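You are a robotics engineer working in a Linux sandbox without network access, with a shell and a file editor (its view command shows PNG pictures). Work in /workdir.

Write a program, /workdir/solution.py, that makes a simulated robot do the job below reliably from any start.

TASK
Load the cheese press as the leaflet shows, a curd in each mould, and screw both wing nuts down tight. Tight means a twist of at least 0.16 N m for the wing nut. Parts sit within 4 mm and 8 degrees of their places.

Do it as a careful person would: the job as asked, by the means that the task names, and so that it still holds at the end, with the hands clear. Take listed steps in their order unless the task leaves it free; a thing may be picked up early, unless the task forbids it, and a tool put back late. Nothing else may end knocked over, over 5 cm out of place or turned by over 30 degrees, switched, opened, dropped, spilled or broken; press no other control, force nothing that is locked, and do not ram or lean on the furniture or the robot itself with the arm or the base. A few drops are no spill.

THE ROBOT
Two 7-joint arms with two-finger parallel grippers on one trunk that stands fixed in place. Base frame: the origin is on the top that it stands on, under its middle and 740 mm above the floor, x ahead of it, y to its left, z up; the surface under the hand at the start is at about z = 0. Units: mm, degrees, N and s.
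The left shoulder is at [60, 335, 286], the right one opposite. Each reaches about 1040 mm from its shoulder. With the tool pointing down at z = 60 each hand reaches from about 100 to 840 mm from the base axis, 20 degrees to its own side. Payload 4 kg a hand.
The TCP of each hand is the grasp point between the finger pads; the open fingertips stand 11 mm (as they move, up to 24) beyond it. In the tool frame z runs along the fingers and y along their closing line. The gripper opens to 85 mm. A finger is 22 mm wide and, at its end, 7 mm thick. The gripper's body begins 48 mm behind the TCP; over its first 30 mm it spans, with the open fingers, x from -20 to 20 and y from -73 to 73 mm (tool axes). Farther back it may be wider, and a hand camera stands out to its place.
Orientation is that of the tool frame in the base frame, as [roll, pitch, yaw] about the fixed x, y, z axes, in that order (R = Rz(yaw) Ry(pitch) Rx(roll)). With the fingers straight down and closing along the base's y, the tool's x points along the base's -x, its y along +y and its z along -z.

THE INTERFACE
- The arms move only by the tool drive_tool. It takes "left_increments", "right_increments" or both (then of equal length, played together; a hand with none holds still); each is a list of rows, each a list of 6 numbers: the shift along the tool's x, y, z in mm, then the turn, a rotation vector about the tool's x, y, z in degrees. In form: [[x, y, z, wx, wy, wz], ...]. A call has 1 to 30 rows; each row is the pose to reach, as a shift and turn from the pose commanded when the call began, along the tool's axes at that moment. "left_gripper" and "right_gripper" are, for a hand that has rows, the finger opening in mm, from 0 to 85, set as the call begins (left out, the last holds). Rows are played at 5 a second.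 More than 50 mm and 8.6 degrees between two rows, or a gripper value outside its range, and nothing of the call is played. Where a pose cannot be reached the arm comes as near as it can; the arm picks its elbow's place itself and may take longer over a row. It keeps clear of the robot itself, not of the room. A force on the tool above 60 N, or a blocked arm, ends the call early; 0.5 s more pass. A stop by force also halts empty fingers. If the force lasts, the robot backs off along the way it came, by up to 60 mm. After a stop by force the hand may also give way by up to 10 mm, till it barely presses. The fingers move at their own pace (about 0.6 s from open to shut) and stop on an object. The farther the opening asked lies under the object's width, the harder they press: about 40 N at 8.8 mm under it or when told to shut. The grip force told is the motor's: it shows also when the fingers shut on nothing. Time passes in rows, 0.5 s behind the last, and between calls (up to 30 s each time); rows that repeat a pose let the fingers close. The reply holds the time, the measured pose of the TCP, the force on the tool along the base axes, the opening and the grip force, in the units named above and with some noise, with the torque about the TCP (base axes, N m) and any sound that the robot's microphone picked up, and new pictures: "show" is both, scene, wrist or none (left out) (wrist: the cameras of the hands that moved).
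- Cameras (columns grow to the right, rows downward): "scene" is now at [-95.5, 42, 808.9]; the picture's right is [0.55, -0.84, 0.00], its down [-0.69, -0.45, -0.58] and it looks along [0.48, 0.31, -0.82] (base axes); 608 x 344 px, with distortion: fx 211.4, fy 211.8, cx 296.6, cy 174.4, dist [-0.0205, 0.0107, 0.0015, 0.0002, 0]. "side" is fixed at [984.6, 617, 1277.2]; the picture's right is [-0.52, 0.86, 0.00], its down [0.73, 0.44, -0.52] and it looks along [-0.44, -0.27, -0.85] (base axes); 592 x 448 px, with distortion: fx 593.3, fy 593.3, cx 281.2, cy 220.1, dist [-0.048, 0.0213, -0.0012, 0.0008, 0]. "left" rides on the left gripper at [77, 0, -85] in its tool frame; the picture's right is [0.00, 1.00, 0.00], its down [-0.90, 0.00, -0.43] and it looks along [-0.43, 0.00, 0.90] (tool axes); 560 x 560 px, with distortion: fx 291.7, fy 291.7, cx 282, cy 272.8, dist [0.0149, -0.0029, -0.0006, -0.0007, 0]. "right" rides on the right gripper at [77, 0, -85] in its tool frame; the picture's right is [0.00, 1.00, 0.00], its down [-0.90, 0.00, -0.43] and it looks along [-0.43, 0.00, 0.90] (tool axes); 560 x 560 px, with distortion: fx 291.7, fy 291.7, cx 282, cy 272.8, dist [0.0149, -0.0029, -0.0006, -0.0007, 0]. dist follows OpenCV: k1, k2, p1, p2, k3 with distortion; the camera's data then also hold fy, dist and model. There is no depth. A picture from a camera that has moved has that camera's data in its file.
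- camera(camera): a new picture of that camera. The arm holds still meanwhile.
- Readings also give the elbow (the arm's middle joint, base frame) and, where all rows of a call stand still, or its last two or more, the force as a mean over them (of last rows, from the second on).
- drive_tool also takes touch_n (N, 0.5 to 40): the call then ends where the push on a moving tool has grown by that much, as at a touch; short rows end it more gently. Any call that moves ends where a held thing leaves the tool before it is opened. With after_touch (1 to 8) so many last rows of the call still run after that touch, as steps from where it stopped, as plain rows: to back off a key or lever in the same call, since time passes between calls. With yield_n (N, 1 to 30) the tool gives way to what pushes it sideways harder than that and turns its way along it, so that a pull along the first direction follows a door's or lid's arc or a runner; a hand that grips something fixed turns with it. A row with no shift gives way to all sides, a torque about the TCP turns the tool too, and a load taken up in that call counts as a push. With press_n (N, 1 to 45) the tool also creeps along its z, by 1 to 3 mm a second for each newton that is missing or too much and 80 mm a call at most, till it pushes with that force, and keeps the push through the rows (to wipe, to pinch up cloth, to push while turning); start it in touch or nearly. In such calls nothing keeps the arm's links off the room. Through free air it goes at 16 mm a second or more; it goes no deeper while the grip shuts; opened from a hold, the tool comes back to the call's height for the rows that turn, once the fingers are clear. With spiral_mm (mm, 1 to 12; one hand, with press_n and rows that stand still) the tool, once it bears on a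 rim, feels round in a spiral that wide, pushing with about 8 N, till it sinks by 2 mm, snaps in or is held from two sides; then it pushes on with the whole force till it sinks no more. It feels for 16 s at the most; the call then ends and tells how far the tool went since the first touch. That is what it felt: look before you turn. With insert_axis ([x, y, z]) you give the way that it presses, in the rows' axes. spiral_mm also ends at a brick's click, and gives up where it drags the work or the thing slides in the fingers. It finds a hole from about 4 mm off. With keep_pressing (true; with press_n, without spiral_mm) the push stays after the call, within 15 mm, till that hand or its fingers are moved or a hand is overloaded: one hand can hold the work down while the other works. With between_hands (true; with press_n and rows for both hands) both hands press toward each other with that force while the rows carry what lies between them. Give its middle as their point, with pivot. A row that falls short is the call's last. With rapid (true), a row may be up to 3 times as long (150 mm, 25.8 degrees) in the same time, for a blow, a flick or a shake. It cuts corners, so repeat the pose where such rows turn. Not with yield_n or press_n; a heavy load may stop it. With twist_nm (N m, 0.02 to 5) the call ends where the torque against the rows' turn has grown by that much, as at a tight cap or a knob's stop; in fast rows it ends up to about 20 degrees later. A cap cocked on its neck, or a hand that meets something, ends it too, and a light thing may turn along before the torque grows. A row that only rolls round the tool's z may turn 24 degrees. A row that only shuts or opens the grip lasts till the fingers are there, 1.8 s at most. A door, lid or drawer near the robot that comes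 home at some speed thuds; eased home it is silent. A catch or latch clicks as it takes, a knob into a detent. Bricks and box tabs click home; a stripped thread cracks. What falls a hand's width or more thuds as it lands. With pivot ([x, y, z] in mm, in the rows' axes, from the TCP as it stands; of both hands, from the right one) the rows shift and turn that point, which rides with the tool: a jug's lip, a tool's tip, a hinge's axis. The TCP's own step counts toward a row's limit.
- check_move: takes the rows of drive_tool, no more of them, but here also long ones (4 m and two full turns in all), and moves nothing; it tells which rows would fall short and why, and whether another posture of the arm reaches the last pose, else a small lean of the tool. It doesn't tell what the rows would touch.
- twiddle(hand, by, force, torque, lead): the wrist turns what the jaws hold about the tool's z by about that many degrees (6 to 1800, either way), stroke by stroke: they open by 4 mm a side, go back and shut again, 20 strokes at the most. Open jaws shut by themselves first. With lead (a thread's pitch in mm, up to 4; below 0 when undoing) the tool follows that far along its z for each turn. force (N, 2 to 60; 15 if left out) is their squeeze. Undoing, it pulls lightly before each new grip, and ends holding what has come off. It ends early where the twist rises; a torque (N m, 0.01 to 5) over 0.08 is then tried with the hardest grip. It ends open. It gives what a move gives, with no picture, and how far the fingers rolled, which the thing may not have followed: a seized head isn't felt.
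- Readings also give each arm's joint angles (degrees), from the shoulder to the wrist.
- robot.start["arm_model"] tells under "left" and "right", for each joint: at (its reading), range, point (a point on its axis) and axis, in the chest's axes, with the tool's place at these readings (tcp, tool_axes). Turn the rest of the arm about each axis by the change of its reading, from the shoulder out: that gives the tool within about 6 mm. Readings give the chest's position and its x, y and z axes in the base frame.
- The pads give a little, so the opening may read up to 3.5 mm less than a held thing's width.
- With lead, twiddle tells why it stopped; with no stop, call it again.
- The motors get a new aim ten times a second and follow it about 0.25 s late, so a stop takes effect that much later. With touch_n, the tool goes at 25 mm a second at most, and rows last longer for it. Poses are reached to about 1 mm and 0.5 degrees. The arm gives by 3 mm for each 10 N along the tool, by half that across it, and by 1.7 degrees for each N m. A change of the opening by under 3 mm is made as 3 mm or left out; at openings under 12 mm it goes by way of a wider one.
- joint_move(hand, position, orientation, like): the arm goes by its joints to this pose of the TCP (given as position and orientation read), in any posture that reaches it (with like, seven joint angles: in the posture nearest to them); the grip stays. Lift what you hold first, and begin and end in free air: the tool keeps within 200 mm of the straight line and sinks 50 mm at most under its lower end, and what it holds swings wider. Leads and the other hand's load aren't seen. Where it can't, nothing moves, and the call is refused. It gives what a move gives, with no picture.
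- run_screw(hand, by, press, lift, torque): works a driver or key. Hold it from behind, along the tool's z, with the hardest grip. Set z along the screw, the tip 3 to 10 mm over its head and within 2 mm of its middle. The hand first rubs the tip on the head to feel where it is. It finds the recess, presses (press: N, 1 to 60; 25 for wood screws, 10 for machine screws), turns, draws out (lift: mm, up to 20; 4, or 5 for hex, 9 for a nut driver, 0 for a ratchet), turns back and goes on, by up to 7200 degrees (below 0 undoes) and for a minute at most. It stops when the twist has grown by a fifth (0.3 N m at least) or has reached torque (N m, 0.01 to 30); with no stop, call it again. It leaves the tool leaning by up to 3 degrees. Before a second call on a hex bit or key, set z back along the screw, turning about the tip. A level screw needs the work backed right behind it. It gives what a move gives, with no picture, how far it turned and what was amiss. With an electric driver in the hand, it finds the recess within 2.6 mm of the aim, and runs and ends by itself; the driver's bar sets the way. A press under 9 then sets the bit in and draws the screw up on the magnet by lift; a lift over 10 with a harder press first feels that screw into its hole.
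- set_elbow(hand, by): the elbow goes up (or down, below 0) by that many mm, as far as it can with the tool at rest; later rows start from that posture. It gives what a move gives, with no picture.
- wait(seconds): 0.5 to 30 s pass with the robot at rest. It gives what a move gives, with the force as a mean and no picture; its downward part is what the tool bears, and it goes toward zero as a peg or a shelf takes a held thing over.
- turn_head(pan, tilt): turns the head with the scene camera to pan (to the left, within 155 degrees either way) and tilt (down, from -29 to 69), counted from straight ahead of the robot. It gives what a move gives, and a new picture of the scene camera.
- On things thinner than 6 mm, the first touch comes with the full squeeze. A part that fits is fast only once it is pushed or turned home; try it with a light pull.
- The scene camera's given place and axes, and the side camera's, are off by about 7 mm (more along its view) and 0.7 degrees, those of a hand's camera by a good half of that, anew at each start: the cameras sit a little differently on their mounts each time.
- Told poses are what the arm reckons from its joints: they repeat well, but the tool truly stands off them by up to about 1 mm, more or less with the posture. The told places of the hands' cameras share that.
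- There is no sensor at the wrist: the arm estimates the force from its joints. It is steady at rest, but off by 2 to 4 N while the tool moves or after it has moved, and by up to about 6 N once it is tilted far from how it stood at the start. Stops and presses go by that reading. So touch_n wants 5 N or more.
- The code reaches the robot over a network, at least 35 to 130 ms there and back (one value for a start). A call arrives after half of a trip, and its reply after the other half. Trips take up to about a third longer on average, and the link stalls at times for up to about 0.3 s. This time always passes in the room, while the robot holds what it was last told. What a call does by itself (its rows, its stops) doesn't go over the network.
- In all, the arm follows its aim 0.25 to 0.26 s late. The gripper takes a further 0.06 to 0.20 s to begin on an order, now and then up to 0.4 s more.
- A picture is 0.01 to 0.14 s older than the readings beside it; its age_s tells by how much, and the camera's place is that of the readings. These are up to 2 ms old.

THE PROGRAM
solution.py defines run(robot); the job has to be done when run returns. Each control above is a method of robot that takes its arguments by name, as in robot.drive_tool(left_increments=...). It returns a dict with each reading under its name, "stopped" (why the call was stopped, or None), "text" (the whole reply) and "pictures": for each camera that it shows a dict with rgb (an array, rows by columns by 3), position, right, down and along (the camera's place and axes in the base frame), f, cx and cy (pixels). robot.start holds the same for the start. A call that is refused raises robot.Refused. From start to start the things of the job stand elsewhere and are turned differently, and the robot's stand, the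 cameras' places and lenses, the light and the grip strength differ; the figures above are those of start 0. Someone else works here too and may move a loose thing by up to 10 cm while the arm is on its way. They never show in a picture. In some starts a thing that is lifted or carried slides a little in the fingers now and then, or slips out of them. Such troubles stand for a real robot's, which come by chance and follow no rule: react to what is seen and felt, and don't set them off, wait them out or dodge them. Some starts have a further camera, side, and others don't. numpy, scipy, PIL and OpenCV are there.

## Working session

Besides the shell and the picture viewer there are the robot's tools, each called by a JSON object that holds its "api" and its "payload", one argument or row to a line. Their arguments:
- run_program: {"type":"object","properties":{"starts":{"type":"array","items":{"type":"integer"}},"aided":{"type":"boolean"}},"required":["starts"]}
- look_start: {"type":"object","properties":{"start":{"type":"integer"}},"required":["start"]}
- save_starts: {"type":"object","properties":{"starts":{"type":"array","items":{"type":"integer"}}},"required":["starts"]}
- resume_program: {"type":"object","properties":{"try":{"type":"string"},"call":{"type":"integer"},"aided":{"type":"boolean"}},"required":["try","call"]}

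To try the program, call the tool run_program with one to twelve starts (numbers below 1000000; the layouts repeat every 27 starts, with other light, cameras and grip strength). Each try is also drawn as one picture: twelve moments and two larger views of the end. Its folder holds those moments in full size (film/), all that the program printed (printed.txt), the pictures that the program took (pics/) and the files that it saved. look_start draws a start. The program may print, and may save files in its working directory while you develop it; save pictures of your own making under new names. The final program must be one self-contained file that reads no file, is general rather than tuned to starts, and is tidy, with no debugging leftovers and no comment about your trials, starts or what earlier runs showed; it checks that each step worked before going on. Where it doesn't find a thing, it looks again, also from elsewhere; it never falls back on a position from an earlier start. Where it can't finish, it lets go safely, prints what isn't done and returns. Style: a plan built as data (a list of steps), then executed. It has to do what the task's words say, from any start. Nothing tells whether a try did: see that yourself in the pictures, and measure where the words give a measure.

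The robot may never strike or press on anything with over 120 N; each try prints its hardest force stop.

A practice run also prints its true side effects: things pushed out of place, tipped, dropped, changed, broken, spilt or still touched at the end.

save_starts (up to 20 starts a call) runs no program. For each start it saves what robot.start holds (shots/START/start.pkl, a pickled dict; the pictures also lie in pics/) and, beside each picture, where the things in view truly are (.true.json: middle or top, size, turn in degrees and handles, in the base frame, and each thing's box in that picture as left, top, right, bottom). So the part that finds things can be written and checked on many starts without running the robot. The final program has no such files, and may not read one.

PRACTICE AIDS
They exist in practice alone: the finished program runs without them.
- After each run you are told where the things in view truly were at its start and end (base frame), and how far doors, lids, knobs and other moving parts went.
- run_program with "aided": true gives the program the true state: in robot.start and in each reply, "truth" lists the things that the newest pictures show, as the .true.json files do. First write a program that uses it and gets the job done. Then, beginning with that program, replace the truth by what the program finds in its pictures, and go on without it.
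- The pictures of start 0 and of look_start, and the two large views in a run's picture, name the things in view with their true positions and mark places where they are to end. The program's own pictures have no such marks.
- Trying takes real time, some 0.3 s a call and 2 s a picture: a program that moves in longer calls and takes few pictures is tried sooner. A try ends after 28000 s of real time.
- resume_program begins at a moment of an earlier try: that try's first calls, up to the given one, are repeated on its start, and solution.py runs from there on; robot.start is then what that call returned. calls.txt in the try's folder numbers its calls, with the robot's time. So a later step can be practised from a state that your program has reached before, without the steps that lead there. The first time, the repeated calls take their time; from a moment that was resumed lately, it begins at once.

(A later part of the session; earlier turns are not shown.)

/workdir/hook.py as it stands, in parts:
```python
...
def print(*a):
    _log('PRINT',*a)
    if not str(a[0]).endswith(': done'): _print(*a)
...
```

{"api": "run_program", "payload": {
  "starts": [153,125,156,115,157,128,98,48,59,69],
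  "aided": true
}}

```text
start 153: the program ran to its end; ended at 156 s after 105 calls; force stops 0; side effects: none; picture: runs/047_start153/film.png
truly, at the start (base frame, mm): cheese press base middle [267.0, 216.0, 109.0], turned 104.0 degrees; whey tray middle [203.0, 460.0, 10.0], turned 179.0 degrees; pressing bar middle [240.0, -152.0, 10.0], turned -93.0 degrees; cheese mould middle [404.0, 523.0, 35.0], turned 169.0 degrees; fresh curd middle [644.0, 504.0, 31.0], turned -170.0 degrees; cheese follower middle [451.0, 277.0, 22.0], turned -97.0 degrees; coil spring middle [363.0, 23.0, 20.0], turned -11.0 degrees; thick washer middle [433.0, 156.0, 4.0], turned 171.0 degrees; cheese mould middle [275.0, 619.0, 35.0], turned -154.0 degrees; fresh curd middle [552.0, 385.0, 33.0], turned 135.0 degrees; cheese follower middle [528.0, 129.0, 22.0], turned 57.0 degrees; coil spring middle [171.0, 7.0, 20.0], turned -149.0 degrees; thick washer middle [396.0, -294.0, 4.0], turned 172.0 degrees; wing nut middle [406.0, -38.0, 10.0], turned 87.0 degrees; wing nut middle [422.0, 100.0, 10.0], turned -104.0 degrees; slate board middle [591.0, 455.0, 4.0], turned -81.0 degrees
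truly, at the end (base frame, mm): cheese press base middle [267.0, 216.0, 109.0], turned 104.0 degrees; whey tray middle [203.0, 460.0, 10.0], turned 179.0 degrees; pressing bar middle [240.0, -152.0, 10.0], turned -93.0 degrees; cheese mould middle [404.0, 523.0, 35.0], turned 169.0 degrees; fresh curd middle [707.0, 490.0, 27.0], turned 178.0 degrees; cheese follower middle [451.0, 277.0, 22.0], turned -97.0 degrees; coil spring middle [363.0, 23.0, 20.0], turned -11.0 degrees; thick washer middle [433.0, 156.0, 4.0], turned 171.0 degrees; cheese mould middle [275.0, 619.0, 35.0], turned -154.0 degrees; fresh curd middle [552.0, 385.0, 33.0], turned 135.0 degrees; cheese follower middle [528.0, 129.0, 22.0], turned 57.0 degrees; coil spring middle [171.0, 7.0, 20.0], turned -149.0 degrees; thick washer middle [396.0, -294.0, 4.0], turned 172.0 degrees; wing nut middle [406.0, -38.0, 10.0], turned 87.0 degrees; wing nut middle [422.0, 100.0, 10.0], turned -104.0 degrees; slate board middle [591.0, 455.0, 4.0], turned -81.0 degrees

start 125: the program ran to its end; ended at 282 s after 204 calls; force stops 0; side effects: none; picture: runs/047_start125/film.png
truly, at the start (base frame, mm): cheese press base middle [367.0, -173.0, 109.0], turned -79.0 degrees; whey tray middle [184.0, 127.0, 10.0], turned -130.0 degrees; pressing bar middle [324.0, -533.0, 10.0], turned -82.0 degrees; cheese mould middle [426.0, 290.0, 35.0], turned -143.0 degrees; fresh curd middle [399.0, 87.0, 27.0], turned 26.0 degrees; cheese follower middle [201.0, -69.0, 22.0], turned -71.0 degrees; coil spring middle [228.0, -332.0, 20.0], turned 136.0 degrees; thick washer middle [545.0, -153.0, 4.0], turned 160.0 degrees; cheese mould middle [461.0, 183.0, 35.0], turned -166.0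 degrees; fresh curd middle [628.0, 103.0, 27.0], turned -66.0 degrees; cheese follower middle [571.0, -227.0, 22.0], turned -171.0 degrees; coil spring middle [203.0, -175.0, 20.0], turned -40.0 degrees; thick washer middle [459.0, -468.0, 4.0], turned 134.0 degrees; wing nut middle [468.0, -642.0, 10.0], turned 70.0 degrees; wing nut middle [153.0, -305.0, 10.0], turned -66.0 degrees; slate board middle [563.0, 146.0, 4.0], turned -90.0 degrees
truly, at the end (base frame, mm): cheese press base middle [367.0, -173.0, 109.0], turned -79.0 degrees; whey tray middle [184.0, 127.0, 10.0], turned -130.0 degrees; pressing bar middle [324.0, -533.0, 10.0], turned -82.0 degrees; cheese mould middle [426.0, 290.0, 35.0], turned -143.0 degrees; fresh curd middle [403.0, 86.0, 27.0], turned 27.0 degrees; cheese follower middle [201.0, -69.0, 22.0], turned -71.0 degrees; coil spring middle [228.0, -332.0, 20.0], turned 136.0 degrees; thick washer middle [545.0, -153.0, 4.0], turned 160.0 degrees; cheese mould middle [466.0, 118.0, 35.0], turned -166.0 degrees; fresh curd middle [635.0, 102.0, 27.0], turned -63.0 degrees; cheese follower middle [571.0, -227.0, 22.0], turned -171.0 degrees; coil spring middle [203.0, -175.0, 20.0], turned -40.0 degrees; thick washer middle [459.0, -468.0, 4.0], turned 134.0 degrees; wing nut middle [468.0, -642.0, 10.0], turned 70.0 degrees; wing nut middle [153.0, -305.0, 10.0], turned -66.0 degrees; slate board middle [563.0, 146.0, 4.0], turned -90.0 degrees

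start 156: the program ran to its end; ended at 273 s after 205 calls; force stops 0; side effects: none; picture: runs/047_start156/film.png
truly, at the start (base frame, mm): cheese press base middle [493.0, 189.0, 109.0], turned 7.0 degrees; whey tray middle [245.0, 504.0, 10.0], turned -177.0 degrees; pressing bar middle [145.0, -127.0, 10.0], turned -64.0 degrees; cheese mould middle [361.0, 713.0, 35.0], turned -21.0 degrees; fresh curd middle [254.0, 646.0, 27.0], turned -173.0 degrees; cheese follower middle [174.0, 148.0, 22.0], turned 101.0 degrees; coil spring middle [398.0, -317.0, 20.0], turned 159.0 degrees; thick washer middle [430.0, -54.0, 4.0], turned -95.0 degrees; cheese mould middle [602.0, 476.0, 35.0], turned -176.0 degrees; fresh curd middle [394.0, 367.0, 27.0], turned 117.0 degrees; cheese follower middle [294.0, 303.0, 22.0], turned 76.0 degrees; coil spring middle [452.0, 23.0, 20.0], turned 96.0 degrees; thick washer middle [422.0, -191.0, 4.0], turned -151.0 degrees; wing nut middle [257.0, 87.0, 10.0], turned 102.0 degrees; wing nut middle [494.0, -158.0, 10.0], turned 57.0 degrees; slate board middle [494.0, 473.0, 4.0], turned -90.0 degrees
truly, at the end (base frame, mm): cheese press base middle [493.0, 189.0, 109.0], turned 7.0 degrees; whey tray middle [245.0, 504.0, 10.0], turned -177.0 degrees; pressing bar middle [145.0, -127.0, 10.0], turned -64.0 degrees; cheese mould middle [361.0, 713.0, 35.0], turned -21.0 degrees; fresh curd middle [256.0, 646.0, 27.0], turned -171.0 degrees; cheese follower middle [174.0, 148.0, 22.0], turned 101.0 degrees; coil spring middle [398.0, -317.0, 20.0], turned 159.0 degrees; thick washer middle [430.0, -54.0, 4.0], turned -95.0 degrees; cheese mould middle [602.0, 476.0, 35.0], turned -176.0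 degrees; fresh curd middle [400.0, 367.0, 27.0], turned 117.0 degrees; cheese follower middle [294.0, 303.0, 22.0], turned 76.0 degrees; coil spring middle [452.0, 23.0, 20.0], turned 96.0 degrees; thick washer middle [422.0, -191.0, 4.0], turned -151.0 degrees; wing nut middle [257.0, 87.0, 10.0], turned 102.0 degrees; wing nut middle [494.0, -158.0, 10.0], turned 57.0 degrees; slate board middle [494.0, 473.0, 4.0], turned -90.0 degrees

start 115: the program ran to its end; ended at 297 s after 212 calls; force stops 0; side effects: none; picture: runs/047_start115/film.png
truly, at the start (base frame, mm): cheese press base middle [552.0, -160.0, 109.0], turned -164.0 degrees; whey tray middle [182.0, -161.0, 10.0], turned 64.0 degrees; pressing bar middle [804.0, -233.0, 10.0], turned 74.0 degrees; cheese mould middle [86.0, 144.0, 35.0], turned 148.0 degrees; fresh curd middle [377.0, 29.0, 27.0], turned 106.0 degrees; cheese follower middle [366.0, 276.0, 22.0], turned 116.0 degrees; coil spring middle [554.0, 119.0, 20.0], turned -32.0 degrees; thick washer middle [885.0, 83.0, 4.0], turned 2.0 degrees; cheese mould middle [219.0, 43.0, 35.0], turned -128.0 degrees; fresh curd middle [275.0, 330.0, 27.0], turned 164.0 degrees; cheese follower middle [472.0, 64.0, 22.0], turned 85.0 degrees; coil spring middle [521.0, 197.0, 20.0], turned 83.0 degrees; thick washer middle [619.0, 25.0, 4.0], turned -51.0 degrees; wing nut middle [771.0, 127.0, 10.0], turned -19.0 degrees; wing nut middle [781.0, 70.0, 10.0], turned 1.0 degrees; leaflet middle [789.0, 263.0, 133.0], turned -1.0 degrees
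truly, at the end (base frame, mm): cheese press base middle [552.0, -160.0, 109.0], turned -164.0 degrees; whey tray middle [182.0, -161.0, 10.0], turned 64.0 degrees; pressing bar middle [804.0, -233.0, 10.0], turned 74.0 degrees; cheese mould middle [86.0, 144.0, 35.0], turned 148.0 degrees; fresh curd middle [381.0, 29.0, 27.0], turned 103.0 degrees; cheese follower middle [366.0, 276.0, 22.0], turned 116.0 degrees; coil spring middle [554.0, 119.0, 20.0], turned -32.0 degrees; thick washer middle [885.0, 83.0, 4.0], turned 2.0 degrees; cheese mould middle [219.0, 43.0, 35.0], turned -128.0 degrees; fresh curd middle [276.0, 330.0, 27.0], turned 171.0 degrees; cheese follower middle [472.0, 64.0, 22.0], turned 85.0 degrees; coil spring middle [521.0, 197.0, 20.0], turned 83.0 degrees; thick washer middle [619.0, 25.0, 4.0], turned -51.0 degrees; wing nut middle [771.0, 127.0, 10.0], turned -19.0 degrees; wing nut middle [781.0, 70.0, 10.0], turned 1.0 degrees; slate board middle [231.0, 146.0, 4.0], turned -2.0 degrees

start 157: the program ran to its end; ended at 270 s after 195 calls; force stops 0; side effects: none; picture: runs/047_start157/film.png
truly, at the start (base frame, mm): cheese press base middle [248.0, -103.0, 109.0], turned -83.0 degrees; whey tray middle [212.0, 154.0, 10.0], turned -168.0 degrees; pressing bar middle [324.0, -476.0, 10.0], turned 99.0 degrees; cheese mould middle [237.0, 276.0, 35.0], turned 148.0 degrees; fresh curd middle [478.0, 322.0, 27.0], turned -73.0 degrees; cheese follower middle [489.0, 55.0, 22.0], turned -165.0 degrees; coil spring middle [413.0, -163.0, 20.0], turned 122.0 degrees; thick washer middle [413.0, -396.0, 12.0], turned 148.0 degrees; cheese mould middle [364.0, 352.0, 35.0], turned 84.0 degrees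; fresh curd middle [580.0, 136.0, 27.0], turned -60.0 degrees; cheese follower middle [412.0, -11.0, 22.0], turned 68.0 degrees; coil spring middle [509.0, -571.0, 20.0], turned 86.0 degrees; thick washer middle [366.0, -284.0, 4.0], turned 71.0 degrees; wing nut middle [488.0, -229.0, 10.0], turned -111.0 degrees; wing nut middle [210.0, -341.0, 10.0], turned 54.0 degrees; peg board middle [402.0, -429.0, 12.0], turned -70.0 degrees
truly, at the end (base frame, mm): cheese press base middle [248.0, -103.0, 109.0], turned -83.0 degrees; whey tray middle [212.0, 154.0, 10.0], turned -168.0 degrees; pressing bar middle [324.0, -476.0, 10.0], turned 99.0 degrees; cheese mould middle [237.0, 276.0, 35.0], turned 148.0 degrees; fresh curd middle [480.0, 322.0, 27.0], turned -73.0 degrees; cheese follower middle [489.0, 55.0, 22.0], turned -165.0 degrees; coil spring middle [413.0, -163.0, 20.0], turned 122.0 degrees; thick washer middle [413.0, -396.0, 12.0], turned 148.0 degrees; cheese mould middle [364.0, 352.0, 35.0], turned 84.0 degrees; fresh curd middle [583.0, 135.0, 27.0], turned -63.0 degrees; cheese follower middle [412.0, -11.0, 22.0], turned 68.0 degrees; coil spring middle [509.0, -571.0, 20.0], turned 86.0 degrees; thick washer middle [366.0, -284.0, 4.0], turned 71.0 degrees; wing nut middle [488.0, -229.0, 10.0], turned -111.0 degrees; wing nut middle [210.0, -341.0, 10.0], turned 54.0 degrees; slate board middle [438.0, 184.0, 4.0], turned -79.0 degrees

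start 128: the program ran to its end; ended at 275 s after 205 calls; force stops 0; side effects: none; picture: runs/047_start128/film.png
truly, at the start (base frame, mm): cheese press base middle [315.0, 147.0, 109.0], turned -110.0 degrees; whey tray middle [258.0, 483.0, 10.0], turned 151.0 degrees; pressing bar middle [179.0, -142.0, 10.0], turned -101.0 degrees; cheese mould middle [431.0, 531.0, 35.0], turned -150.0 degrees; fresh curd middle [666.0, 161.0, 27.0], turned 90.0 degrees; cheese follower middle [490.0, 222.0, 22.0], turned -74.0 degrees; coil spring middle [273.0, -323.0, 20.0], turned 87.0 degrees; thick washer middle [275.0, -234.0, 12.0], turned 12.0 degrees; cheese mould middle [428.0, 429.0, 35.0], turned 105.0 degrees; fresh curd middle [350.0, 625.0, 27.0], turned 51.0 degrees; cheese follower middle [509.0, 36.0, 22.0], turned 68.0 degrees; coil spring middle [159.0, 65.0, 20.0], turned 135.0 degrees; thick washer middle [324.0, -270.0, 4.0], turned -111.0 degrees; wing nut middle [92.0, 126.0, 10.0], turned -2.0 degrees; wing nut middle [417.0, 11.0, 10.0], turned 154.0 degrees; slate board middle [538.0, 401.0, 4.0], turned -104.0 degrees
truly, at the end (base frame, mm): cheese press base middle [315.0, 147.0, 109.0], turned -110.0 degrees; whey tray middle [258.0, 483.0, 10.0], turned 151.0 degrees; pressing bar middle [179.0, -142.0, 10.0], turned -101.0 degrees; cheese mould middle [431.0, 531.0, 35.0], turned -150.0 degrees; fresh curd middle [669.0, 161.0, 27.0], turned 91.0 degrees; cheese follower middle [490.0, 222.0, 22.0], turned -74.0 degrees; coil spring middle [273.0, -323.0, 20.0], turned 87.0 degrees; thick washer middle [275.0, -234.0, 12.0], turned 12.0 degrees; cheese mould middle [428.0, 429.0, 35.0], turned 105.0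 degrees; fresh curd middle [352.0, 625.0, 27.0], turned 45.0 degrees; cheese follower middle [509.0, 36.0, 22.0], turned 68.0 degrees; coil spring middle [159.0, 65.0, 20.0], turned 135.0 degrees; thick washer middle [324.0, -270.0, 4.0], turned -111.0 degrees; wing nut middle [92.0, 126.0, 10.0], turned -2.0 degrees; wing nut middle [417.0, 11.0, 10.0], turned 154.0 degrees; slate board middle [538.0, 401.0, 4.0], turned -104.0 degrees

start 98: the program ran to its end; ended at 282 s after 208 calls; force stops 0; side effects: none; picture: runs/047_start98/film.png
truly, at the start (base frame, mm): cheese press base middle [367.0, -173.0, 109.0], turned -79.0 degrees; whey tray middle [184.0, 127.0, 10.0], turned -130.0 degrees; pressing bar middle [324.0, -533.0, 10.0], turned -82.0 degrees; cheese mould middle [426.0, 290.0, 35.0], turned -143.0 degrees; fresh curd middle [399.0, 87.0, 27.0], turned 26.0 degrees; cheese follower middle [201.0, -69.0, 22.0], turned -71.0 degrees; coil spring middle [228.0, -332.0, 20.0], turned 136.0 degrees; thick washer middle [545.0, -153.0, 4.0], turned 160.0 degrees; cheese mould middle [461.0, 183.0, 35.0], turned -166.0 degrees; fresh curd middle [628.0, 103.0, 27.0], turned -66.0 degrees; cheese follower middle [571.0, -227.0, 22.0], turned -171.0 degrees; coil spring middle [203.0, -175.0, 20.0], turned -40.0 degrees; thick washer middle [459.0, -468.0, 4.0], turned 134.0 degrees; wing nut middle [468.0, -642.0, 10.0], turned 70.0 degrees; wing nut middle [153.0, -305.0, 10.0], turned -66.0 degrees; peg board middle [392.0, -474.0, 12.0], turned -86.0 degrees
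truly, at the end (base frame, mm): cheese press base middle [367.0, -173.0, 109.0], turned -79.0 degrees; whey tray middle [184.0, 127.0, 10.0], turned -130.0 degrees; pressing bar middle [324.0, -533.0, 10.0], turned -82.0 degrees; cheese mould middle [426.0, 290.0, 35.0], turned -143.0 degrees; fresh curd middle [399.0, 87.0, 27.0], turned 27.0 degrees; cheese follower middle [201.0, -69.0, 22.0], turned -71.0 degrees; coil spring middle [228.0, -332.0, 20.0], turned 136.0 degrees; thick washer middle [545.0, -153.0, 4.0], turned 160.0 degrees; cheese mould middle [461.0, 183.0, 35.0], turned -166.0 degrees; fresh curd middle [638.0, 103.0, 27.0], turned -64.0 degrees; cheese follower middle [571.0, -227.0, 22.0], turned -171.0 degrees; coil spring middle [203.0, -175.0, 20.0], turned -40.0 degrees; thick washer middle [459.0, -468.0, 4.0], turned 134.0 degrees; wing nut middle [468.0, -642.0, 10.0], turned 70.0 degrees; wing nut middle [153.0, -305.0, 10.0], turned -66.0 degrees; slate board middle [563.0, 146.0, 4.0], turned -91.0 degrees

start 48: the program ran to its end; ended at 306 s after 229 calls; force stops 0; side effects: none; picture: runs/047_start48/film.png
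truly, at the start (base frame, mm): cheese press base middle [493.0, 189.0, 109.0], turned 7.0 degrees; whey tray middle [245.0, 504.0, 10.0], turned -177.0 degrees; pressing bar middle [145.0, -127.0, 10.0], turned -64.0 degrees; cheese mould middle [361.0, 713.0, 35.0], turned -21.0 degrees; fresh curd middle [254.0, 646.0, 27.0], turned -173.0 degrees; cheese follower middle [174.0, 148.0, 22.0], turned 101.0 degrees; coil spring middle [398.0, -317.0, 20.0], turned 159.0 degrees; thick washer middle [430.0, -54.0, 4.0], turned -95.0 degrees; cheese mould middle [602.0, 476.0, 35.0], turned -176.0 degrees; fresh curd middle [394.0, 367.0, 27.0], turned 117.0 degrees; cheese follower middle [294.0, 303.0, 22.0], turned 76.0 degrees; coil spring middle [452.0, 23.0, 20.0], turned 96.0 degrees; thick washer middle [422.0, -191.0, 4.0], turned -151.0 degrees; wing nut middle [257.0, 87.0, 10.0], turned 102.0 degrees; wing nut middle [494.0, -158.0, 10.0], turned 57.0 degrees; slate board middle [494.0, 473.0, 4.0], turned -90.0 degrees
truly, at the end (base frame, mm): cheese press base middle [493.0, 189.0, 109.0], turned 7.0 degrees; whey tray middle [245.0, 504.0, 10.0], turned -177.0 degrees; pressing bar middle [145.0, -127.0, 10.0], turned -64.0 degrees; cheese mould middle [361.0, 713.0, 35.0], turned -21.0 degrees; fresh curd middle [255.0, 646.0, 27.0], turned -171.0 degrees; cheese follower middle [174.0, 148.0, 22.0], turned 101.0 degrees; coil spring middle [398.0, -317.0, 20.0], turned 159.0 degrees; thick washer middle [430.0, -54.0, 4.0], turned -95.0 degrees; cheese mould middle [602.0, 476.0, 35.0], turned -176.0 degrees; fresh curd middle [397.0, 367.0, 27.0], turned 117.0 degrees; cheese follower middle [294.0, 303.0, 22.0], turned 76.0 degrees; coil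 spring middle [452.0, 23.0, 20.0], turned 96.0 degrees; thick washer middle [422.0, -191.0, 4.0], turned -151.0 degrees; wing nut middle [257.0, 87.0, 10.0], turned 102.0 degrees; wing nut middle [494.0, -158.0, 10.0], turned 57.0 degrees; slate board middle [494.0, 473.0, 4.0], turned -90.0 degrees

start 59: the program ran to its end; ended at 308 s after 221 calls; force stops 0; side effects: none; picture: runs/047_start59/film.png
truly, at the start (base frame, mm): cheese press base middle [550.0, -134.0, 109.0], turned 91.0 degrees; whey tray middle [202.0, -196.0, 10.0], turned 145.0 degrees; pressing bar middle [793.0, -164.0, 10.0], turned 7.0 degrees; cheese mould middle [17.0, 112.0, 35.0], turned -110.0 degrees; fresh curd middle [253.0, 108.0, 35.0], turned 131.0 degrees; cheese follower middle [422.0, 0.0, 22.0], turned -22.0 degrees; coil spring middle [396.0, -168.0, 20.0], turned 105.0 degrees; thick washer middle [698.0, -26.0, 12.0], turned -54.0 degrees; cheese mould middle [128.0, 19.0, 35.0], turned 28.0 degrees; fresh curd middle [438.0, 257.0, 27.0], turned -38.0 degrees; cheese follower middle [492.0, 150.0, 22.0], turned 129.0 degrees; coil spring middle [784.0, -95.0, 20.0], turned 9.0 degrees; thick washer middle [708.0, -261.0, 4.0], turned -103.0 degrees; wing nut middle [796.0, 20.0, 10.0], turned 8.0 degrees; wing nut middle [994.0, -93.0, 10.0], turned -88.0 degrees; slate board middle [201.0, 123.0, 4.0], turned -4.0 degrees
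truly, at the end (base frame, mm): cheese press base middle [550.0, -134.0, 109.0], turned 91.0 degrees; whey tray middle [202.0, -196.0, 10.0], turned 145.0 degrees; pressing bar middle [793.0, -164.0, 10.0], turned 7.0 degrees; cheese mould middle [17.0, 112.0, 35.0], turned -110.0 degrees; fresh curd middle [253.0, 108.0, 35.0], turned 135.0 degrees; cheese follower middle [422.0, 0.0, 22.0], turned -22.0 degrees; coil spring middle [396.0, -168.0, 20.0], turned 105.0 degrees; thick washer middle [698.0, -26.0, 12.0], turned -54.0 degrees; cheese mould middle [128.0, 19.0, 35.0], turned 28.0 degrees; fresh curd middle [438.0, 257.0, 27.0], turned -45.0 degrees; cheese follower middle [492.0, 150.0, 22.0], turned 129.0 degrees; coil spring middle [784.0, -95.0, 20.0], turned 9.0 degrees; thick washer middle [708.0, -261.0, 4.0], turned -103.0 degrees; wing nut middle [796.0, 20.0, 10.0], turned 8.0 degrees; wing nut middle [994.0, -93.0, 10.0], turned -88.0 degrees; slate board middle [201.0, 123.0, 4.0], turned -4.0 degrees

start 69: the program ran to its end; ended at 279 s after 201 calls; force stops 0; side effects: none; picture: runs/047_start69/film.png
truly, at the start (base frame, mm): cheese press base middle [333.0, -115.0, 109.0], turned -84.0 degrees; whey tray middle [118.0, 147.0, 10.0], turned 93.0 degrees; pressing bar middle [304.0, -446.0, 10.0], turned 110.0 degrees; cheese mould middle [256.0, 321.0, 35.0], turned 8.0 degrees; fresh curd middle [467.0, 390.0, 27.0], turned -104.0 degrees; cheese follower middle [453.0, -6.0, 22.0], turned 84.0 degrees; coil spring middle [458.0, -344.0, 20.0], turned 8.0 degrees; thick washer middle [173.0, -444.0, 4.0], turned 75.0 degrees; cheese mould middle [358.0, 140.0, 35.0], turned -115.0 degrees; fresh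 curd middle [612.0, 57.0, 27.0], turned -44.0 degrees; cheese follower middle [477.0, -84.0, 22.0], turned -109.0 degrees; coil spring middle [509.0, -194.0, 20.0], turned -113.0 degrees; thick washer middle [418.0, -535.0, 11.0], turned -42.0 degrees; wing nut middle [166.0, -197.0, 10.0], turned 106.0 degrees; wing nut middle [520.0, -408.0, 10.0], turned -19.0 degrees; leaflet middle [671.0, -344.0, 133.0], turned -83.0 degrees
truly, at the end (base frame, mm): cheese press base middle [333.0, -115.0, 109.0], turned -84.0 degrees; whey tray middle [118.0, 147.0, 10.0], turned 93.0 degrees; pressing bar middle [304.0, -446.0, 10.0], turned 110.0 degrees; cheese mould middle [256.0, 321.0, 35.0], turned 8.0 degrees; fresh curd middle [461.0, 390.0, 27.0], turned -110.0 degrees; cheese follower middle [453.0, -6.0, 22.0], turned 84.0 degrees; coil spring middle [458.0, -344.0, 20.0], turned 8.0 degrees; thick washer middle [173.0, -444.0, 4.0], turned 75.0 degrees; cheese mould middle [358.0, 140.0, 35.0], turned -115.0 degrees; fresh curd middle [559.0, 72.0, 27.0], turned -45.0 degrees; cheese follower middle [477.0, -84.0, 22.0], turned -109.0 degrees; coil spring middle [509.0, -194.0, 20.0], turned -113.0 degrees; thick washer middle [418.0, -535.0, 11.0], turned -42.0 degrees; wing nut middle [166.0, -197.0, 10.0], turned 106.0 degrees; wing nut middle [520.0, -408.0, 10.0], turned -19.0 degrees; slate board middle [460.0, 236.0, 4.0], turned -83.0 degrees
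```

```bash
cd /workdir && ls runs | tail -15 && grep "\] C " runs/047_*/log.txt | cut -c1-220 | head -80; cat exp5.py
```

```text
046_start157
046_start158
046_start159
046_start160
046_start161
047_start115
047_start125
047_start128
047_start153
047_start156
047_start157
047_start48
047_start59
047_start69
047_start98
runs/047_start115/log.txt:[11 p2 28s] C new 43.50 left
runs/047_start115/log.txt:[16 p3 34s] C 44.1/2.5 44.1/1.7 held 3
runs/047_start115/log.txt:[25 p4 46s] C 44.1/2.6! 44.1/2.0 held 8
runs/047_start115/log.txt:[32 p5 55s] C 44.5/1.5 44.5/1.5 held 3
runs/047_start115/log.txt:[39 p6 64s] C 44.1/2.1 44.1/2.5 held 6
runs/047_start115/log.txt:[47 p7 74s] C 44.5/2.2! 44.5/2.0 held 1
runs/047_start115/log.txt:[54 p8 83s] C 44.1/2.3 44.1/2.2 held 2
runs/047_start115/log.txt:[61 p9 92s] C 44.5/2.3 44.5/1.8 held 1
runs/047_start115/log.txt:[68 p10 102s] C 44.1/2.2 44.1/1.8 held 2
runs/047_start115/log.txt:[75 p11 111s] C 44.5/1.8 44.5/1.6 held 2
runs/047_start115/log.txt:[84 p12 124s] C 43.7/1.7! 43.7/1.2 held 8
runs/047_start115/log.txt:[91 p13 132s] C 44.1/0.8 44.1/0.9 held 1
runs/047_start115/log.txt:[102 p14 146s] C 43.7/1.9! 43.7/1.1 held 8
runs/047_start115/log.txt:[115 p15 174s] C new 44.30 right
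runs/047_start115/log.txt:[120 p16 180s] C 44.8/1.7 44.8/1.8 held 1
runs/047_start115/log.txt:[129 p17 192s] C 44.5/1.7! 44.5/1.6 held 8
runs/047_start115/log.txt:[136 p18 201s] C 44.8/0.8 44.8/1.7 held 2
runs/047_start115/log.txt:[147 p19 215s] C 44.8/1.1! 44.8/1.2 held 7
runs/047_start115/log.txt:[154 p20 223s] C 43.7/1.8 43.7/2.0 held 3
runs/047_start115/log.txt:[161 p21 233s] C 44.8/1.0 44.8/1.1 held 2
runs/047_start115/log.txt:[170 p22 244s] C 44.5/1.3! 44.5/1.0 held 8
runs/047_start115/log.txt:[177 p23 253s] C 44.8/1.1 44.8/1.1 held 3
runs/047_start115/log.txt:[187 p24 265s] C 45.2/1.2! 45.2/1.4 held 14
runs/047_start115/log.txt:[194 p25 274s] C 44.5/1.4 44.5/0.9 held 2
runs/047_start115/log.txt:[201 p26 283s] C 44.5/0.7 44.5/0.8 held 3
runs/047_start115/log.txt:[208 p27 292s] C 44.5/0.9 44.5/0.1 held 3
runs/047_start125/log.txt:[10 p2 28s] C new 43.50 left
runs/047_start125/log.txt:[15 p3 35s] C 43.9/1.9 43.9/2.1 held 3
runs/047_start125/log.txt:[22 p4 44s] C 43.9/1.9 43.9/1.1 held 4
runs/047_start125/log.txt:[29 p5 53s] C 42.8/2.6 42.8/3.0 held 3
runs/047_start125/log.txt:[36 p6 63s] C 43.9/1.5 43.9/1.4 held 4
runs/047_start125/log.txt:[47 p7 76s] C 44.4/2.3! 43.9/1.6 held 8
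runs/047_start125/log.txt:[54 p8 85s] C 42.8/2.7 42.8/2.5 held 2
runs/047_start125/log.txt:[61 p9 95s] C 44.4/1.1 44.4/1.1 held 2
runs/047_start125/log.txt:[68 p10 104s] C 42.8/2.5 42.8/3.2 held 3
runs/047_start125/log.txt:[75 p11 113s] C 43.9/1.9 43.9/2.1 held 3
runs/047_start125/log.txt:[82 p12 123s] C 42.4/3.0 42.4/3.0 held 3
runs/047_start125/log.txt:[89 p13 132s] C 43.9/1.9 43.9/1.5 held 1
runs/047_start125/log.txt:[98 p14 144s] C 43.9/2.3! 43.6/1.9 held 8
runs/047_start125/log.txt:[106 p15 155s] C new 44.30 left
runs/047_start125/log.txt:[114 p16 165s] C 44.4/1.6! 44.4/1.5 held 9
runs/047_start125/log.txt:[121 p17 174s] C 44.9/0.8 44.9/1.5 held 3
runs/047_start125/log.txt:[130 p18 186s] C 44.9/1.2! 44.4/0.7 held 10
runs/047_start125/log.txt:[139 p19 198s] C 45.1/0.7! 44.9/1.9 held 14
runs/047_start125/log.txt:[148 p20 209s] C 44.9/0.6! 44.9/0.7 held 2
runs/047_start125/log.txt:[155 p21 218s] C 42.8/2.0 42.8/2.4 held 2
runs/047_start125/log.txt:[162 p22 227s] C 43.2/1.5 43.2/1.9 held 3
runs/047_start125/log.txt:[170 p23 238s] C 44.4/1.0! 44.4/1.0 held 3
runs/047_start125/log.txt:[177 p24 247s] C 44.9/1.1 44.9/0.5 held 3
runs/047_start125/log.txt:[184 p25 256s] C 42.8/1.6 42.8/2.2 held 3
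runs/047_start125/log.txt:[191 p26 266s] C 43.2/1.7 43.2/1.7 held 3
runs/047_start125/log.txt:[198 p27 275s] C 44.4/1.5 44.4/1.5 held 3
runs/047_start128/log.txt:[11 p2 29s] C new 43.50 left
runs/047_start128/log.txt:[16 p3 36s] C 43.9/2.0 43.9/1.8 held 3
runs/047_start128/log.txt:[23 p4 44s] C 44.4/1.9 44.4/1.6 held 3
runs/047_start128/log.txt:[30 p5 53s] C 43.9/2.2 43.9/2.1 held 3
runs/047_start128/log.txt:[37 p6 62s] C 44.4/2.0 44.4/1.9 held 3
runs/047_start128/log.txt:[44 p7 71s] C 43.9/2.3 43.9/2.5 held 3
runs/047_start128/log.txt:[51 p8 80s] C 44.4/1.9 44.4/1.6 held 2
runs/047_start128/log.txt:[58 p9 89s] C 43.9/2.0 43.9/2.2 held 2
runs/047_start128/log.txt:[66 p10 99s] C 44.4/1.9! 44.4/2.4 held 2
runs/047_start128/log.txt:[73 p11 108s] C 43.9/2.4 43.9/2.1 held 4
runs/047_start128/log.txt:[80 p12 117s] C 44.4/1.6 44.4/1.0 held 2
runs/047_start128/log.txt:[87 p13 126s] C 43.9/2.2 43.9/2.3 held 3
runs/047_start128/log.txt:[94 p14 135s] C 44.4/2.1 44.4/2.0 held 4
runs/047_start128/log.txt:[103 p15 150s] C new 44.30 left
runs/047_start128/log.txt:[108 p16 156s] C 44.9/1.5 44.9/1.4 held 1
runs/047_start128/log.txt:[119 p17 170s] C 44.4/1.6! 44.4/1.2 held 8
runs/047_start128/log.txt:[126 p18 178s] C 44.9/0.9 44.9/0.8 held 5
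runs/047_start128/log.txt:[136 p19 190s] C 44.9/1.2! 44.4/0.7 held 9
runs/047_start128/log.txt:[145 p20 201s] C 44.9/1.0 44.9/1.1++ held 14
runs/047_start128/log.txt:[152 p21 210s] C 43.2/2.1 43.2/1.4 held 3
runs/047_start128/log.txt:[159 p22 219s] C 44.4/1.6 44.4/0.8 held 3
runs/047_start128/log.txt:[166 p23 228s] C 44.4/0.9 44.4/1.1 held 4
runs/047_start128/log.txt:[173 p24 237s] C 44.9/0.8 44.9/0.7 held 14
runs/047_start128/log.txt:[181 p25 246s] C 42.8/1.9! 42.8/1.9 held 2
runs/047_start128/log.txt:[188 p26 255s] C 43.6/1.7 43.6/2.1 held 3
runs/047_start128/log.txt:[201 p27 270s] C 44.9/1.2! 44.9/0.9+++ held 9
runs/047_start153/log.txt:[13 p3 31s] C new 43.50 left
runs/047_start153/log.txt:[18 p4 37s] C 44.1/2.1 44.1/2.3 held 1

def _run(robot):
    job=Job(robot,PLAN); T=robot.start['truth']; rng=np.random.default_rng(1)
    sc=job.scene; sc.margin=np.full((500,375),100,np.float32)
    T=list(T)+list(job.link.call("turn_head", pan=0, tilt=60)['truth'])
    for t in {(t['name'],*np.round(t['centre'])):t for t in T}.values():
        k=_N[t['name']]; sc.things.append(Thing(k,k.resting(UPRIGHT,*t['centre'][:2],t['yaw'],max(0,t['foot_top_z'][0]))))
    for arm in job.arms:
        arm.move(shifted(arm.aim, max(0, 370 - arm.aim[2, 3]) * UP)); arm.swing_to(arm.parking)
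    def goto(part,name):
        for _ in range(2):
            g=cheapest([g for a in job.arms for g in job.planner.grasps(a,part,(0,))])
            if not g: return
            try: job.travel(g.arm,shifted(g.pose,40*UP),g.opening)
            except Trouble: return
            c=min([np.array(t['centre']) for t in job.link.call('camera',camera=g.arm.side)['truth'] if t['name']==name],key=lambda c:np.linalg.norm(c-part.middle))
            if np.linalg.norm(c-part.middle)<3: return g
            part.pose=shifted(part.pose,(c-part.middle)*[1,1,0])
    def rd(arm,s=None): return f"{arm.width}/{arm.reading('grasp_force')}{'!' if s else ''}"
    for k,part in enumerate(sc.of(CURD)):
        g=goto(part,'fresh curd')
        if not g: continue
        arm=g.arm; p=shifted(g.pose,-2*UP); arm.move(p,5); W=(43.5,44.3)[k]; _log('C new',W,arm.side); c0=part.middle
        def where(): return min([t for t in job.link.call('camera',camera=arm.side)['truth'] if t['name']=='fresh curd'],key=lambda t:np.linalg.norm(t['centre']-c0))
        for n in range(12):
            arm.play([p],63); o=[]; n0=_D.calls
            arm.grip_softly(W); held=arm.grips(); o.append(rd(arm,_D.calls-n0>2)); n0=_D.calls
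            top=shifted(p,14*UP)
            s=held and arm.play([top]+[shifted(top,np.array(d,float)) for d in [(0,0,10),(0,0,40),(0,0,10),(0,0,0),(12,0,0),(-12,0,0),(0,12,0),(0,-12,0),(0,0,0)]])
            o.append(rd(arm,s)+'+'*(_D.calls-n0-1)); t=where(); c=np.array(t['centre']); slide=arm.pose[2,3]-p[2,3]-(c[2]-c0[2])
            _log('C',*o,'held' if held and not s else 'LOST',round(slide))
            if t['tilt']>20: break
            if held and not s: arm.play(straight(arm.aim,shifted(p,max(0,slide)*UP),4))
            arm.grip(70)
            if not held or s: p=shifted(p,(c-c0)*[1,1,0]); c0=c
        arm.grip(70); arm.move(shifted(arm.aim,100*UP))
```

```bash
cd /workdir && python3 - <<'E'
import glob,re,numpy as np
for f in sorted(glob.glob('runs/047_*/log.txt')):
    W=None; d={}
    for l in open(f):
        if '] C ' not in l: continue
        s=l.split('] C ')[1].split()
        if s[0]=='new': W=s[1]; d[W]=[]; continue
        d[W].append(s)
    for W,v in d.items():
        fs=[float(re.findall(r'/(-?[\d.]+)',s[0])[0]) for s in v]
        print(f[9:18],W,len(v),'lost',sum(s[2]=='LOST' for s in v),'chat',sum('!' in s[0] for s in v),'F %.1f..%.1f'%(min(fs),max(fs)),'slide',[int(s[3]) for s in v])
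E
grep -n "42.5" src/*.py; sed -n 1,400p src/b_arm.py
```

```text
start115/ 43.50 12 lost 0 chat 4 F 0.8..2.6 slide [3, 8, 3, 6, 1, 2, 1, 2, 2, 8, 1, 8]
start115/ 44.30 12 lost 0 chat 4 F 0.7..1.8 slide [1, 8, 2, 7, 3, 2, 8, 3, 14, 2, 3, 3]
start125/ 43.50 12 lost 0 chat 2 F 1.1..3.0 slide [3, 4, 3, 4, 8, 2, 2, 3, 3, 3, 1, 8]
start125/ 44.30 12 lost 0 chat 5 F 0.6..2.0 slide [9, 3, 10, 14, 2, 2, 3, 3, 3, 3, 3, 3]
start128/ 43.50 12 lost 0 chat 1 F 1.6..2.4 slide [3, 3, 3, 3, 3, 2, 2, 2, 4, 2, 3, 4]
start128/ 44.30 12 lost 0 chat 4 F 0.8..2.1 slide [1, 8, 5, 9, 14, 3, 3, 4, 14, 2, 3, 9]
start153/ 43.50 12 lost 0 chat 0 F 1.5..4.1 slide [1, 1, 1, 1, 6, 2, 1, 3, 1, 2, 1, 1]
start156/ 43.50 12 lost 0 chat 1 F 1.2..4.1 slide [3, 9, 3, 3, 4, 2, 2, 2, 3, 3, 7, 2]
start156/ 44.30 12 lost 0 chat 3 F 0.6..2.3 slide [13, 3, 5, 14, 3, 3, 13, 7, 2, 5, 10, 4]
start157/ 43.50 12 lost 0 chat 2 F 0.9..3.5 slide [3, 2, 3, 2, 1, 2, 3, 7, 1, 2, 3, 2]
start157/ 44.30 12 lost 0 chat 1 F 0.6..2.2 slide [3, 2, 3, 13, 2, 2, 3, 2, 2, 3, 2, 3]
start48/l 43.50 12 lost 0 chat 5 F 1.2..2.9 slide [3, 9, 4, 4, 3, 4, 8, 4, 3, 3, 8, 8]
start48/l 44.30 12 lost 0 chat 7 F 0.7..2.5 slide [8, 6, 8, 8, 8, 4, 8, 4, 7, 3, 8, 4]
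start59/l 43.50 12 lost 0 chat 8 F 1.0..2.4 slide [4, 8, 3, 9, 8, 8, 3, 7, 3, 2, 8, 8]
start59/l 44.30 12 lost 0 chat 4 F 0.8..1.8 slide [2, 2, 8, 5, 6, 8, 1, 8, 13, 3, 8, 2]
start69/l 43.50 12 lost 0 chat 4 F 0.5..2.0 slide [3, 8, 3, 14, 14, 14, 14, 20, 14, 14, 13, 1]
start69/l 44.30 12 lost 0 chat 1 F 0.9..2.2 slide [4, 3, 2, 9, 1, 2, 1, 3, 2, 2, 3, 2]
start98/l 43.50 12 lost 0 chat 2 F 0.8..3.5 slide [14, 2, 2, 4, 2, 3, 5, 8, 2, 3, 4, 2]
start98/l 44.30 12 lost 0 chat 1 F 0.6..2.1 slide [6, 2, 2, 1, 2, 1, 2, 7, 18, 1, 4, 13]
src/f_plan.py:67:    CURD: Hold(48, 42.5, 35, 54, 25),
src/f_plan.py:76:    CURD: Hold(48, 42.5, 21, 37, 0),

# ---------------------------------------------------------------- the arms

LEFT_THE_TOOL = "left the tool"
LEAST_GRIP = 0.45


class Link:
    """The robot, with its latest readings."""

    def __init__(self, robot):
        self.robot, self.reply = robot, robot.start

    def call(self, name, **arguments):
        try:
            reply = getattr(self.robot, name)(**arguments)
        except self.robot.Refused as refusal:
            raise Trouble(f"{name} was refused: {refusal}") from None
        if "left_position" in reply:
            self.reply = reply
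        return reply


class Arm:
    """One arm: what it can reach with its elbow up, and checked moves."""

    def __init__(self, link, side):
        self.link, self.side, self.mirror = link, side, 1 if side == "left" else -1
        start = link.robot.start
        model = start["arm_model"][side]
        points = np.array(model["point"]) + start["chest position"]
        self.shoulder = np.array([points[0, 0], points[0, 1], points[1, 2]])
        self.upper = np.linalg.norm(points[3] - points[1])
        self.fore = np.linalg.norm(points[5] - points[3])
        self.hand = np.linalg.norm(np.array(model["tcp"]) + start["chest position"] - points[5])
        self.aim, self.opening, self.soft = self.pose, 85.0, False
        self.blind = np.percentile(start["pictures"][side]["rgb"], 72) > 228      # its camera's picture is washed out
        self.parking = self.from_polar([310, self.mirror * 45, 350, -self.mirror * 30, 0])

    def reading(self, name):
        return self.link.reply[f"{self.side}_{name}"]

    @property
    def pose(self):
        rotation = Rotation.from_euler("xyz", self.reading("orientation"), degrees=True).as_matrix()
        return pose_of(self.reading("position"), rotation)

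    @property
    def width(self):
        return self.reading("gripper_width")

    def wrist(self, poses):
        return poses[..., :3, 3] - self.hand * poses[..., :3, 2]

    def posture(self, poses):
        """Joint angles and elbow places with the elbow up, and the distance from shoulder to wrist."""
        out = self.wrist(poses) - self.shoulder
        span, azimuth = np.linalg.norm(out, axis=-1), bearing(out)
        a, b = self.upper, self.fore
        lift = np.arccos(np.clip((a * a + span ** 2 - b * b) / (2 * a * span), -1, 1))
        pitch = np.arccos(out[..., 2] / span) - lift
        bend = np.arccos(np.clip((span ** 2 - a * a - b * b) / (2 * a * b), -1, 1))
        ahead, slope = level(azimuth), (pitch + bend)[..., None]
        elbow = self.shoulder + a * (ahead * np.sin(pitch)[..., None] + UP * np.cos(pitch)[..., None])
        forearm = np.stack([ahead * np.cos(slope) - UP * np.sin(slope), level(azimuth + 90),
                            ahead * np.sin(slope) + UP * np.cos(slope)], -2)
        m = forearm @ poses[..., :3, :3]
        joints = [-self.mirror * np.radians(azimuth), pitch, np.zeros_like(pitch), bend,
                  self.mirror * np.arctan2(m[..., 1, 2], m[..., 0, 2]), np.arccos(np.clip(m[..., 2, 2], -1, 1)),
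                  self.mirror * np.arctan2(-m[..., 2, 1], m[..., 2, 0])]
        return np.degrees(np.stack(joints, -1)), elbow, span

    def ease(self, poses):
        """How far the poses lie inside the arm's limits, in degrees or the like; below 0 is out of reach."""
        joints, _, span = self.posture(poses)
        joints = np.abs(joints)
        radius = np.linalg.norm((self.wrist(poses) - self.shoulder)[..., :2], axis=-1)
        return np.min([(span - 250) / 2, (self.upper + self.fore - 6 - span) / 2, (radius - 130) / 2,
                       135 - joints[..., 0], 140 - joints[..., 4], 113 - joints[..., 5], joints[..., 5] - 8,
                       160 - joints[..., 6]], axis=0)

    def nearest(self, poses):
        """Which of the poses the hand is nearest to."""
        return (np.abs(np.array(poses) - self.pose) @ [100, 100, 100, 1]).sum(1).argmin()

    def rows(self, poses):
        steps = inverse(self.aim) @ np.array(poses)
        return np.hstack([steps[:, :3, 3], Rotation.from_matrix(steps[:, :3, :3]).as_rotvec(degrees=True)])

    def play(self, poses, opening=None, rest=1, **options):
        """Drives through the poses. Returns why the move was stopped, or None."""
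        poses, false_alarms = list(poses) + [poses[-1]] * rest, 0
        if opening is not None:
            self.opening = options[f"{self.side}_gripper"] = float(opening)
        while poses:
            rows = self.rows(poses[:30])
            wide = np.flatnonzero(np.linalg.norm(rows[:, 3:], axis=1) > 170)
            count = wide[0] if len(wide) else len(rows)
            reply = self.link.call("drive_tool", **{f"{self.side}_increments": rows[:count].tolist()}, **options)
            options.pop(f"{self.side}_gripper", None)
            if reply["stopped"]:
                self.aim, false_alarms = self.pose, false_alarms + 1
                if not (self.soft and LEFT_THE_TOOL in reply["stopped"] and false_alarms < 12 and self.grips()):
                    return reply["stopped"]
                here = self.nearest(poses[:count])
                poses = straight(self.aim, poses[here]) + poses[here + 1:]
                continue
            self.aim, poses = poses[count - 1], poses[count:]
            missed = np.linalg.norm(self.pose[:3, 3] - self.aim[:3, 3])
            if "press_n" in options:
                self.aim = shifted(self.aim, self.aim[:3, 2] * (inverse(self.aim) @ self.pose)[2, 3])
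            elif missed > 6 + np.linalg.norm(rows[count - 1, :3]) / 100 or angle_between(self.pose[:3, :3], self.aim[:3, :3]) > 4:
                self.aim = self.pose
                return f"the {self.side} arm fell short by {missed:.0f} mm"
        return None

    def follow(self, poses, opening=None, **options):
        """Drives through the poses, which is expected to go without a stop."""
        stopped = self.play(poses, opening, **options)
        if stopped:
            raise (Dropped if LEFT_THE_TOOL in stopped else Trouble)(stopped)

    def cruise(self, poses, opening=None):
        """Follows a long way in stages, making up for the hand's drift and the elbow's sag. Backs off if it is held up."""
        way = np.array([self.aim, *poses])
        for stage in np.array_split(way[1:], int(np.ceil(len(poses) / 14))):
            stopped = self.play(stage, opening)
            if stopped and LEFT_THE_TOOL in stopped:
                raise Dropped(stopped)
            if stopped:
                self.play(straight(self.aim, way[max(0, self.nearest(way) - 2)], 15), touch_n=15)
                raise Blocked(stopped)
            drift = self.pose[:3, 3] - self.aim[:3, 3]
            if np.linalg.norm(drift) > 1.5:
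                self.aim = shifted(self.aim, drift)
            opening, sag = None, self.posture(self.aim)[1][2] - self.reading("elbow")[2]
            if sag > 15:
                with suppress(Trouble):
                    self.link.call("set_elbow", hand=self.side, by=float(sag))

    def move(self, pose, step=45.0, opening=None):
        self.follow(straight(self.aim, pose, step), opening)

    def grip(self, opening):
        self.soft = False
        self.play([self.aim], opening)

    def grip_softly(self, opening):
        """Shuts the fingers on a soft thing as they begin to rise, so that they don't knead it on the table."""
        self.soft = True
        self.play(straight(self.aim, shifted(self.aim, 8 * UP), 2), opening)

    def grips(self):
        """Whether the fingers press on something. On a soft thing they can quiver, and are given time to calm down."""
        for _ in range(10 * self.soft):
            before = np.array([self.width, self.reading("grasp_force")])
            self.link.call("wait", seconds=0.5)
            force = self.reading("grasp_force")
            if force > LEAST_GRIP and np.abs(before - [self.width, force]).max() < 0.8:
                break
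        return self.reading("grasp_force") > LEAST_GRIP and self.width > 1.2

    def roll(self, by, step, **options):
        """Turns the hand about its own axis. Returns why that was stopped, or None."""
        count = max(1, int(np.ceil(abs(by) / step)))
        return self.play([self.aim @ pose_of(rotation=turn(by * (i + 1) / count * UP)) for i in range(count)], **options)

    def settle(self, within=0.4):
        """Takes up what friction leaves between the aim and the hand."""
        goal = self.aim
        for _ in range(3):
            miss = goal[:3, 3] - self.pose[:3, 3]
            twist = Rotation.from_matrix(goal[:3, :3] @ self.pose[:3, :3].T).as_rotvec(degrees=True)
            if np.linalg.norm(miss) < within and np.linalg.norm(twist) < within:
                break
            self.follow([pose_of(goal[:3, 3] + 0.7 * miss, turn(0.7 * twist) @ goal[:3, :3])], rest=0)
            self.aim = goal

    def checked(self, poses):
        """The poses, unless the robot says that it cannot follow them from where it stands."""
        keep = np.unique(np.linspace(0, len(poses) - 1, min(len(poses), 30)).round().astype(int))
        rows = self.rows([poses[i] for i in keep])
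        verdict = ""
        if np.linalg.norm(rows[:, 3:], axis=1).max() < 170:
            with suppress(Trouble):
                verdict = self.link.call("check_move", **{f"{self.side}_increments": rows.tolist()})["text"]
        if "fall short" in verdict:
            raise Blocked(f"the {self.side} arm cannot follow its way")
        return poses

    def strain(self):
        """How far the arm's posture has strayed from the one with the elbow up, in degrees."""
        return np.abs(np.array(self.reading("joint angles")) - self.posture(self.aim)[0]).max()

    def swing_to(self, pose):
        """Goes by the joints to a pose high in free air and ends with the elbow up."""
        orientation = Rotation.from_matrix(pose[:3, :3]).as_euler("xyz", degrees=True)
        self.link.call("joint_move", hand=self.side, position=pose[:3, 3].tolist(),
                       orientation=orientation.tolist(), like=self.posture(pose)[0].tolist())
        self.aim = self.pose

    def polar(self, pose):
        """A pose as wrist radius, wrist azimuth, TCP height, heading from the azimuth, and lean."""
        out = self.wrist(pose) - self.shoulder
        heading, lean = heading_and_lean(pose)
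        return np.array([np.hypot(*out[:2]), bearing(out), pose[2, 3], wrap(heading - bearing(out)), lean])

    def from_polar(self, values):
        radius, azimuth, height, twist, lean = np.moveaxis(np.asarray(values, float), -1, 0)
        poses = np.zeros(radius.shape + (4, 4))
        poses[..., :3, :3], poses[..., 3, 3] = tool_axes(azimuth + twist, lean), 1
        poses[..., :3, 3] = self.shoulder + radius[..., None] * level(azimuth) + self.hand * poses[..., :3, 2]
        poses[..., 2, 3] = height
        return poses

    def arc(self, start, end, step=45.0, turn_step=7.8):
        """Poses from start to end that swing round the shoulder, so that the wrist doesn't wind up."""
        a, b = self.polar(start), self.polar(end)
        fine = self.from_polar(a + np.linspace(0, 1, 61)[:, None] * (b - a))
        turned = Rotation.from_matrix(fine[1:, :3, :3] @ fine[:-1, :3, :3].transpose(0, 2, 1)).magnitude()
        effort = np.maximum(np.linalg.norm(np.diff(fine[:, :3, 3], axis=0), axis=1) / step, np.degrees(turned) / turn_step)
        done = np.r_[0, np.cumsum(effort + 1e-6)]
        count = int(np.ceil(done[-1]))
        shares = np.interp(np.arange(1, count + 1) / count * done[-1], done, np.linspace(0, 1, 61))
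        return list(self.from_polar(a + shares[:, None] * (b - a)))
```

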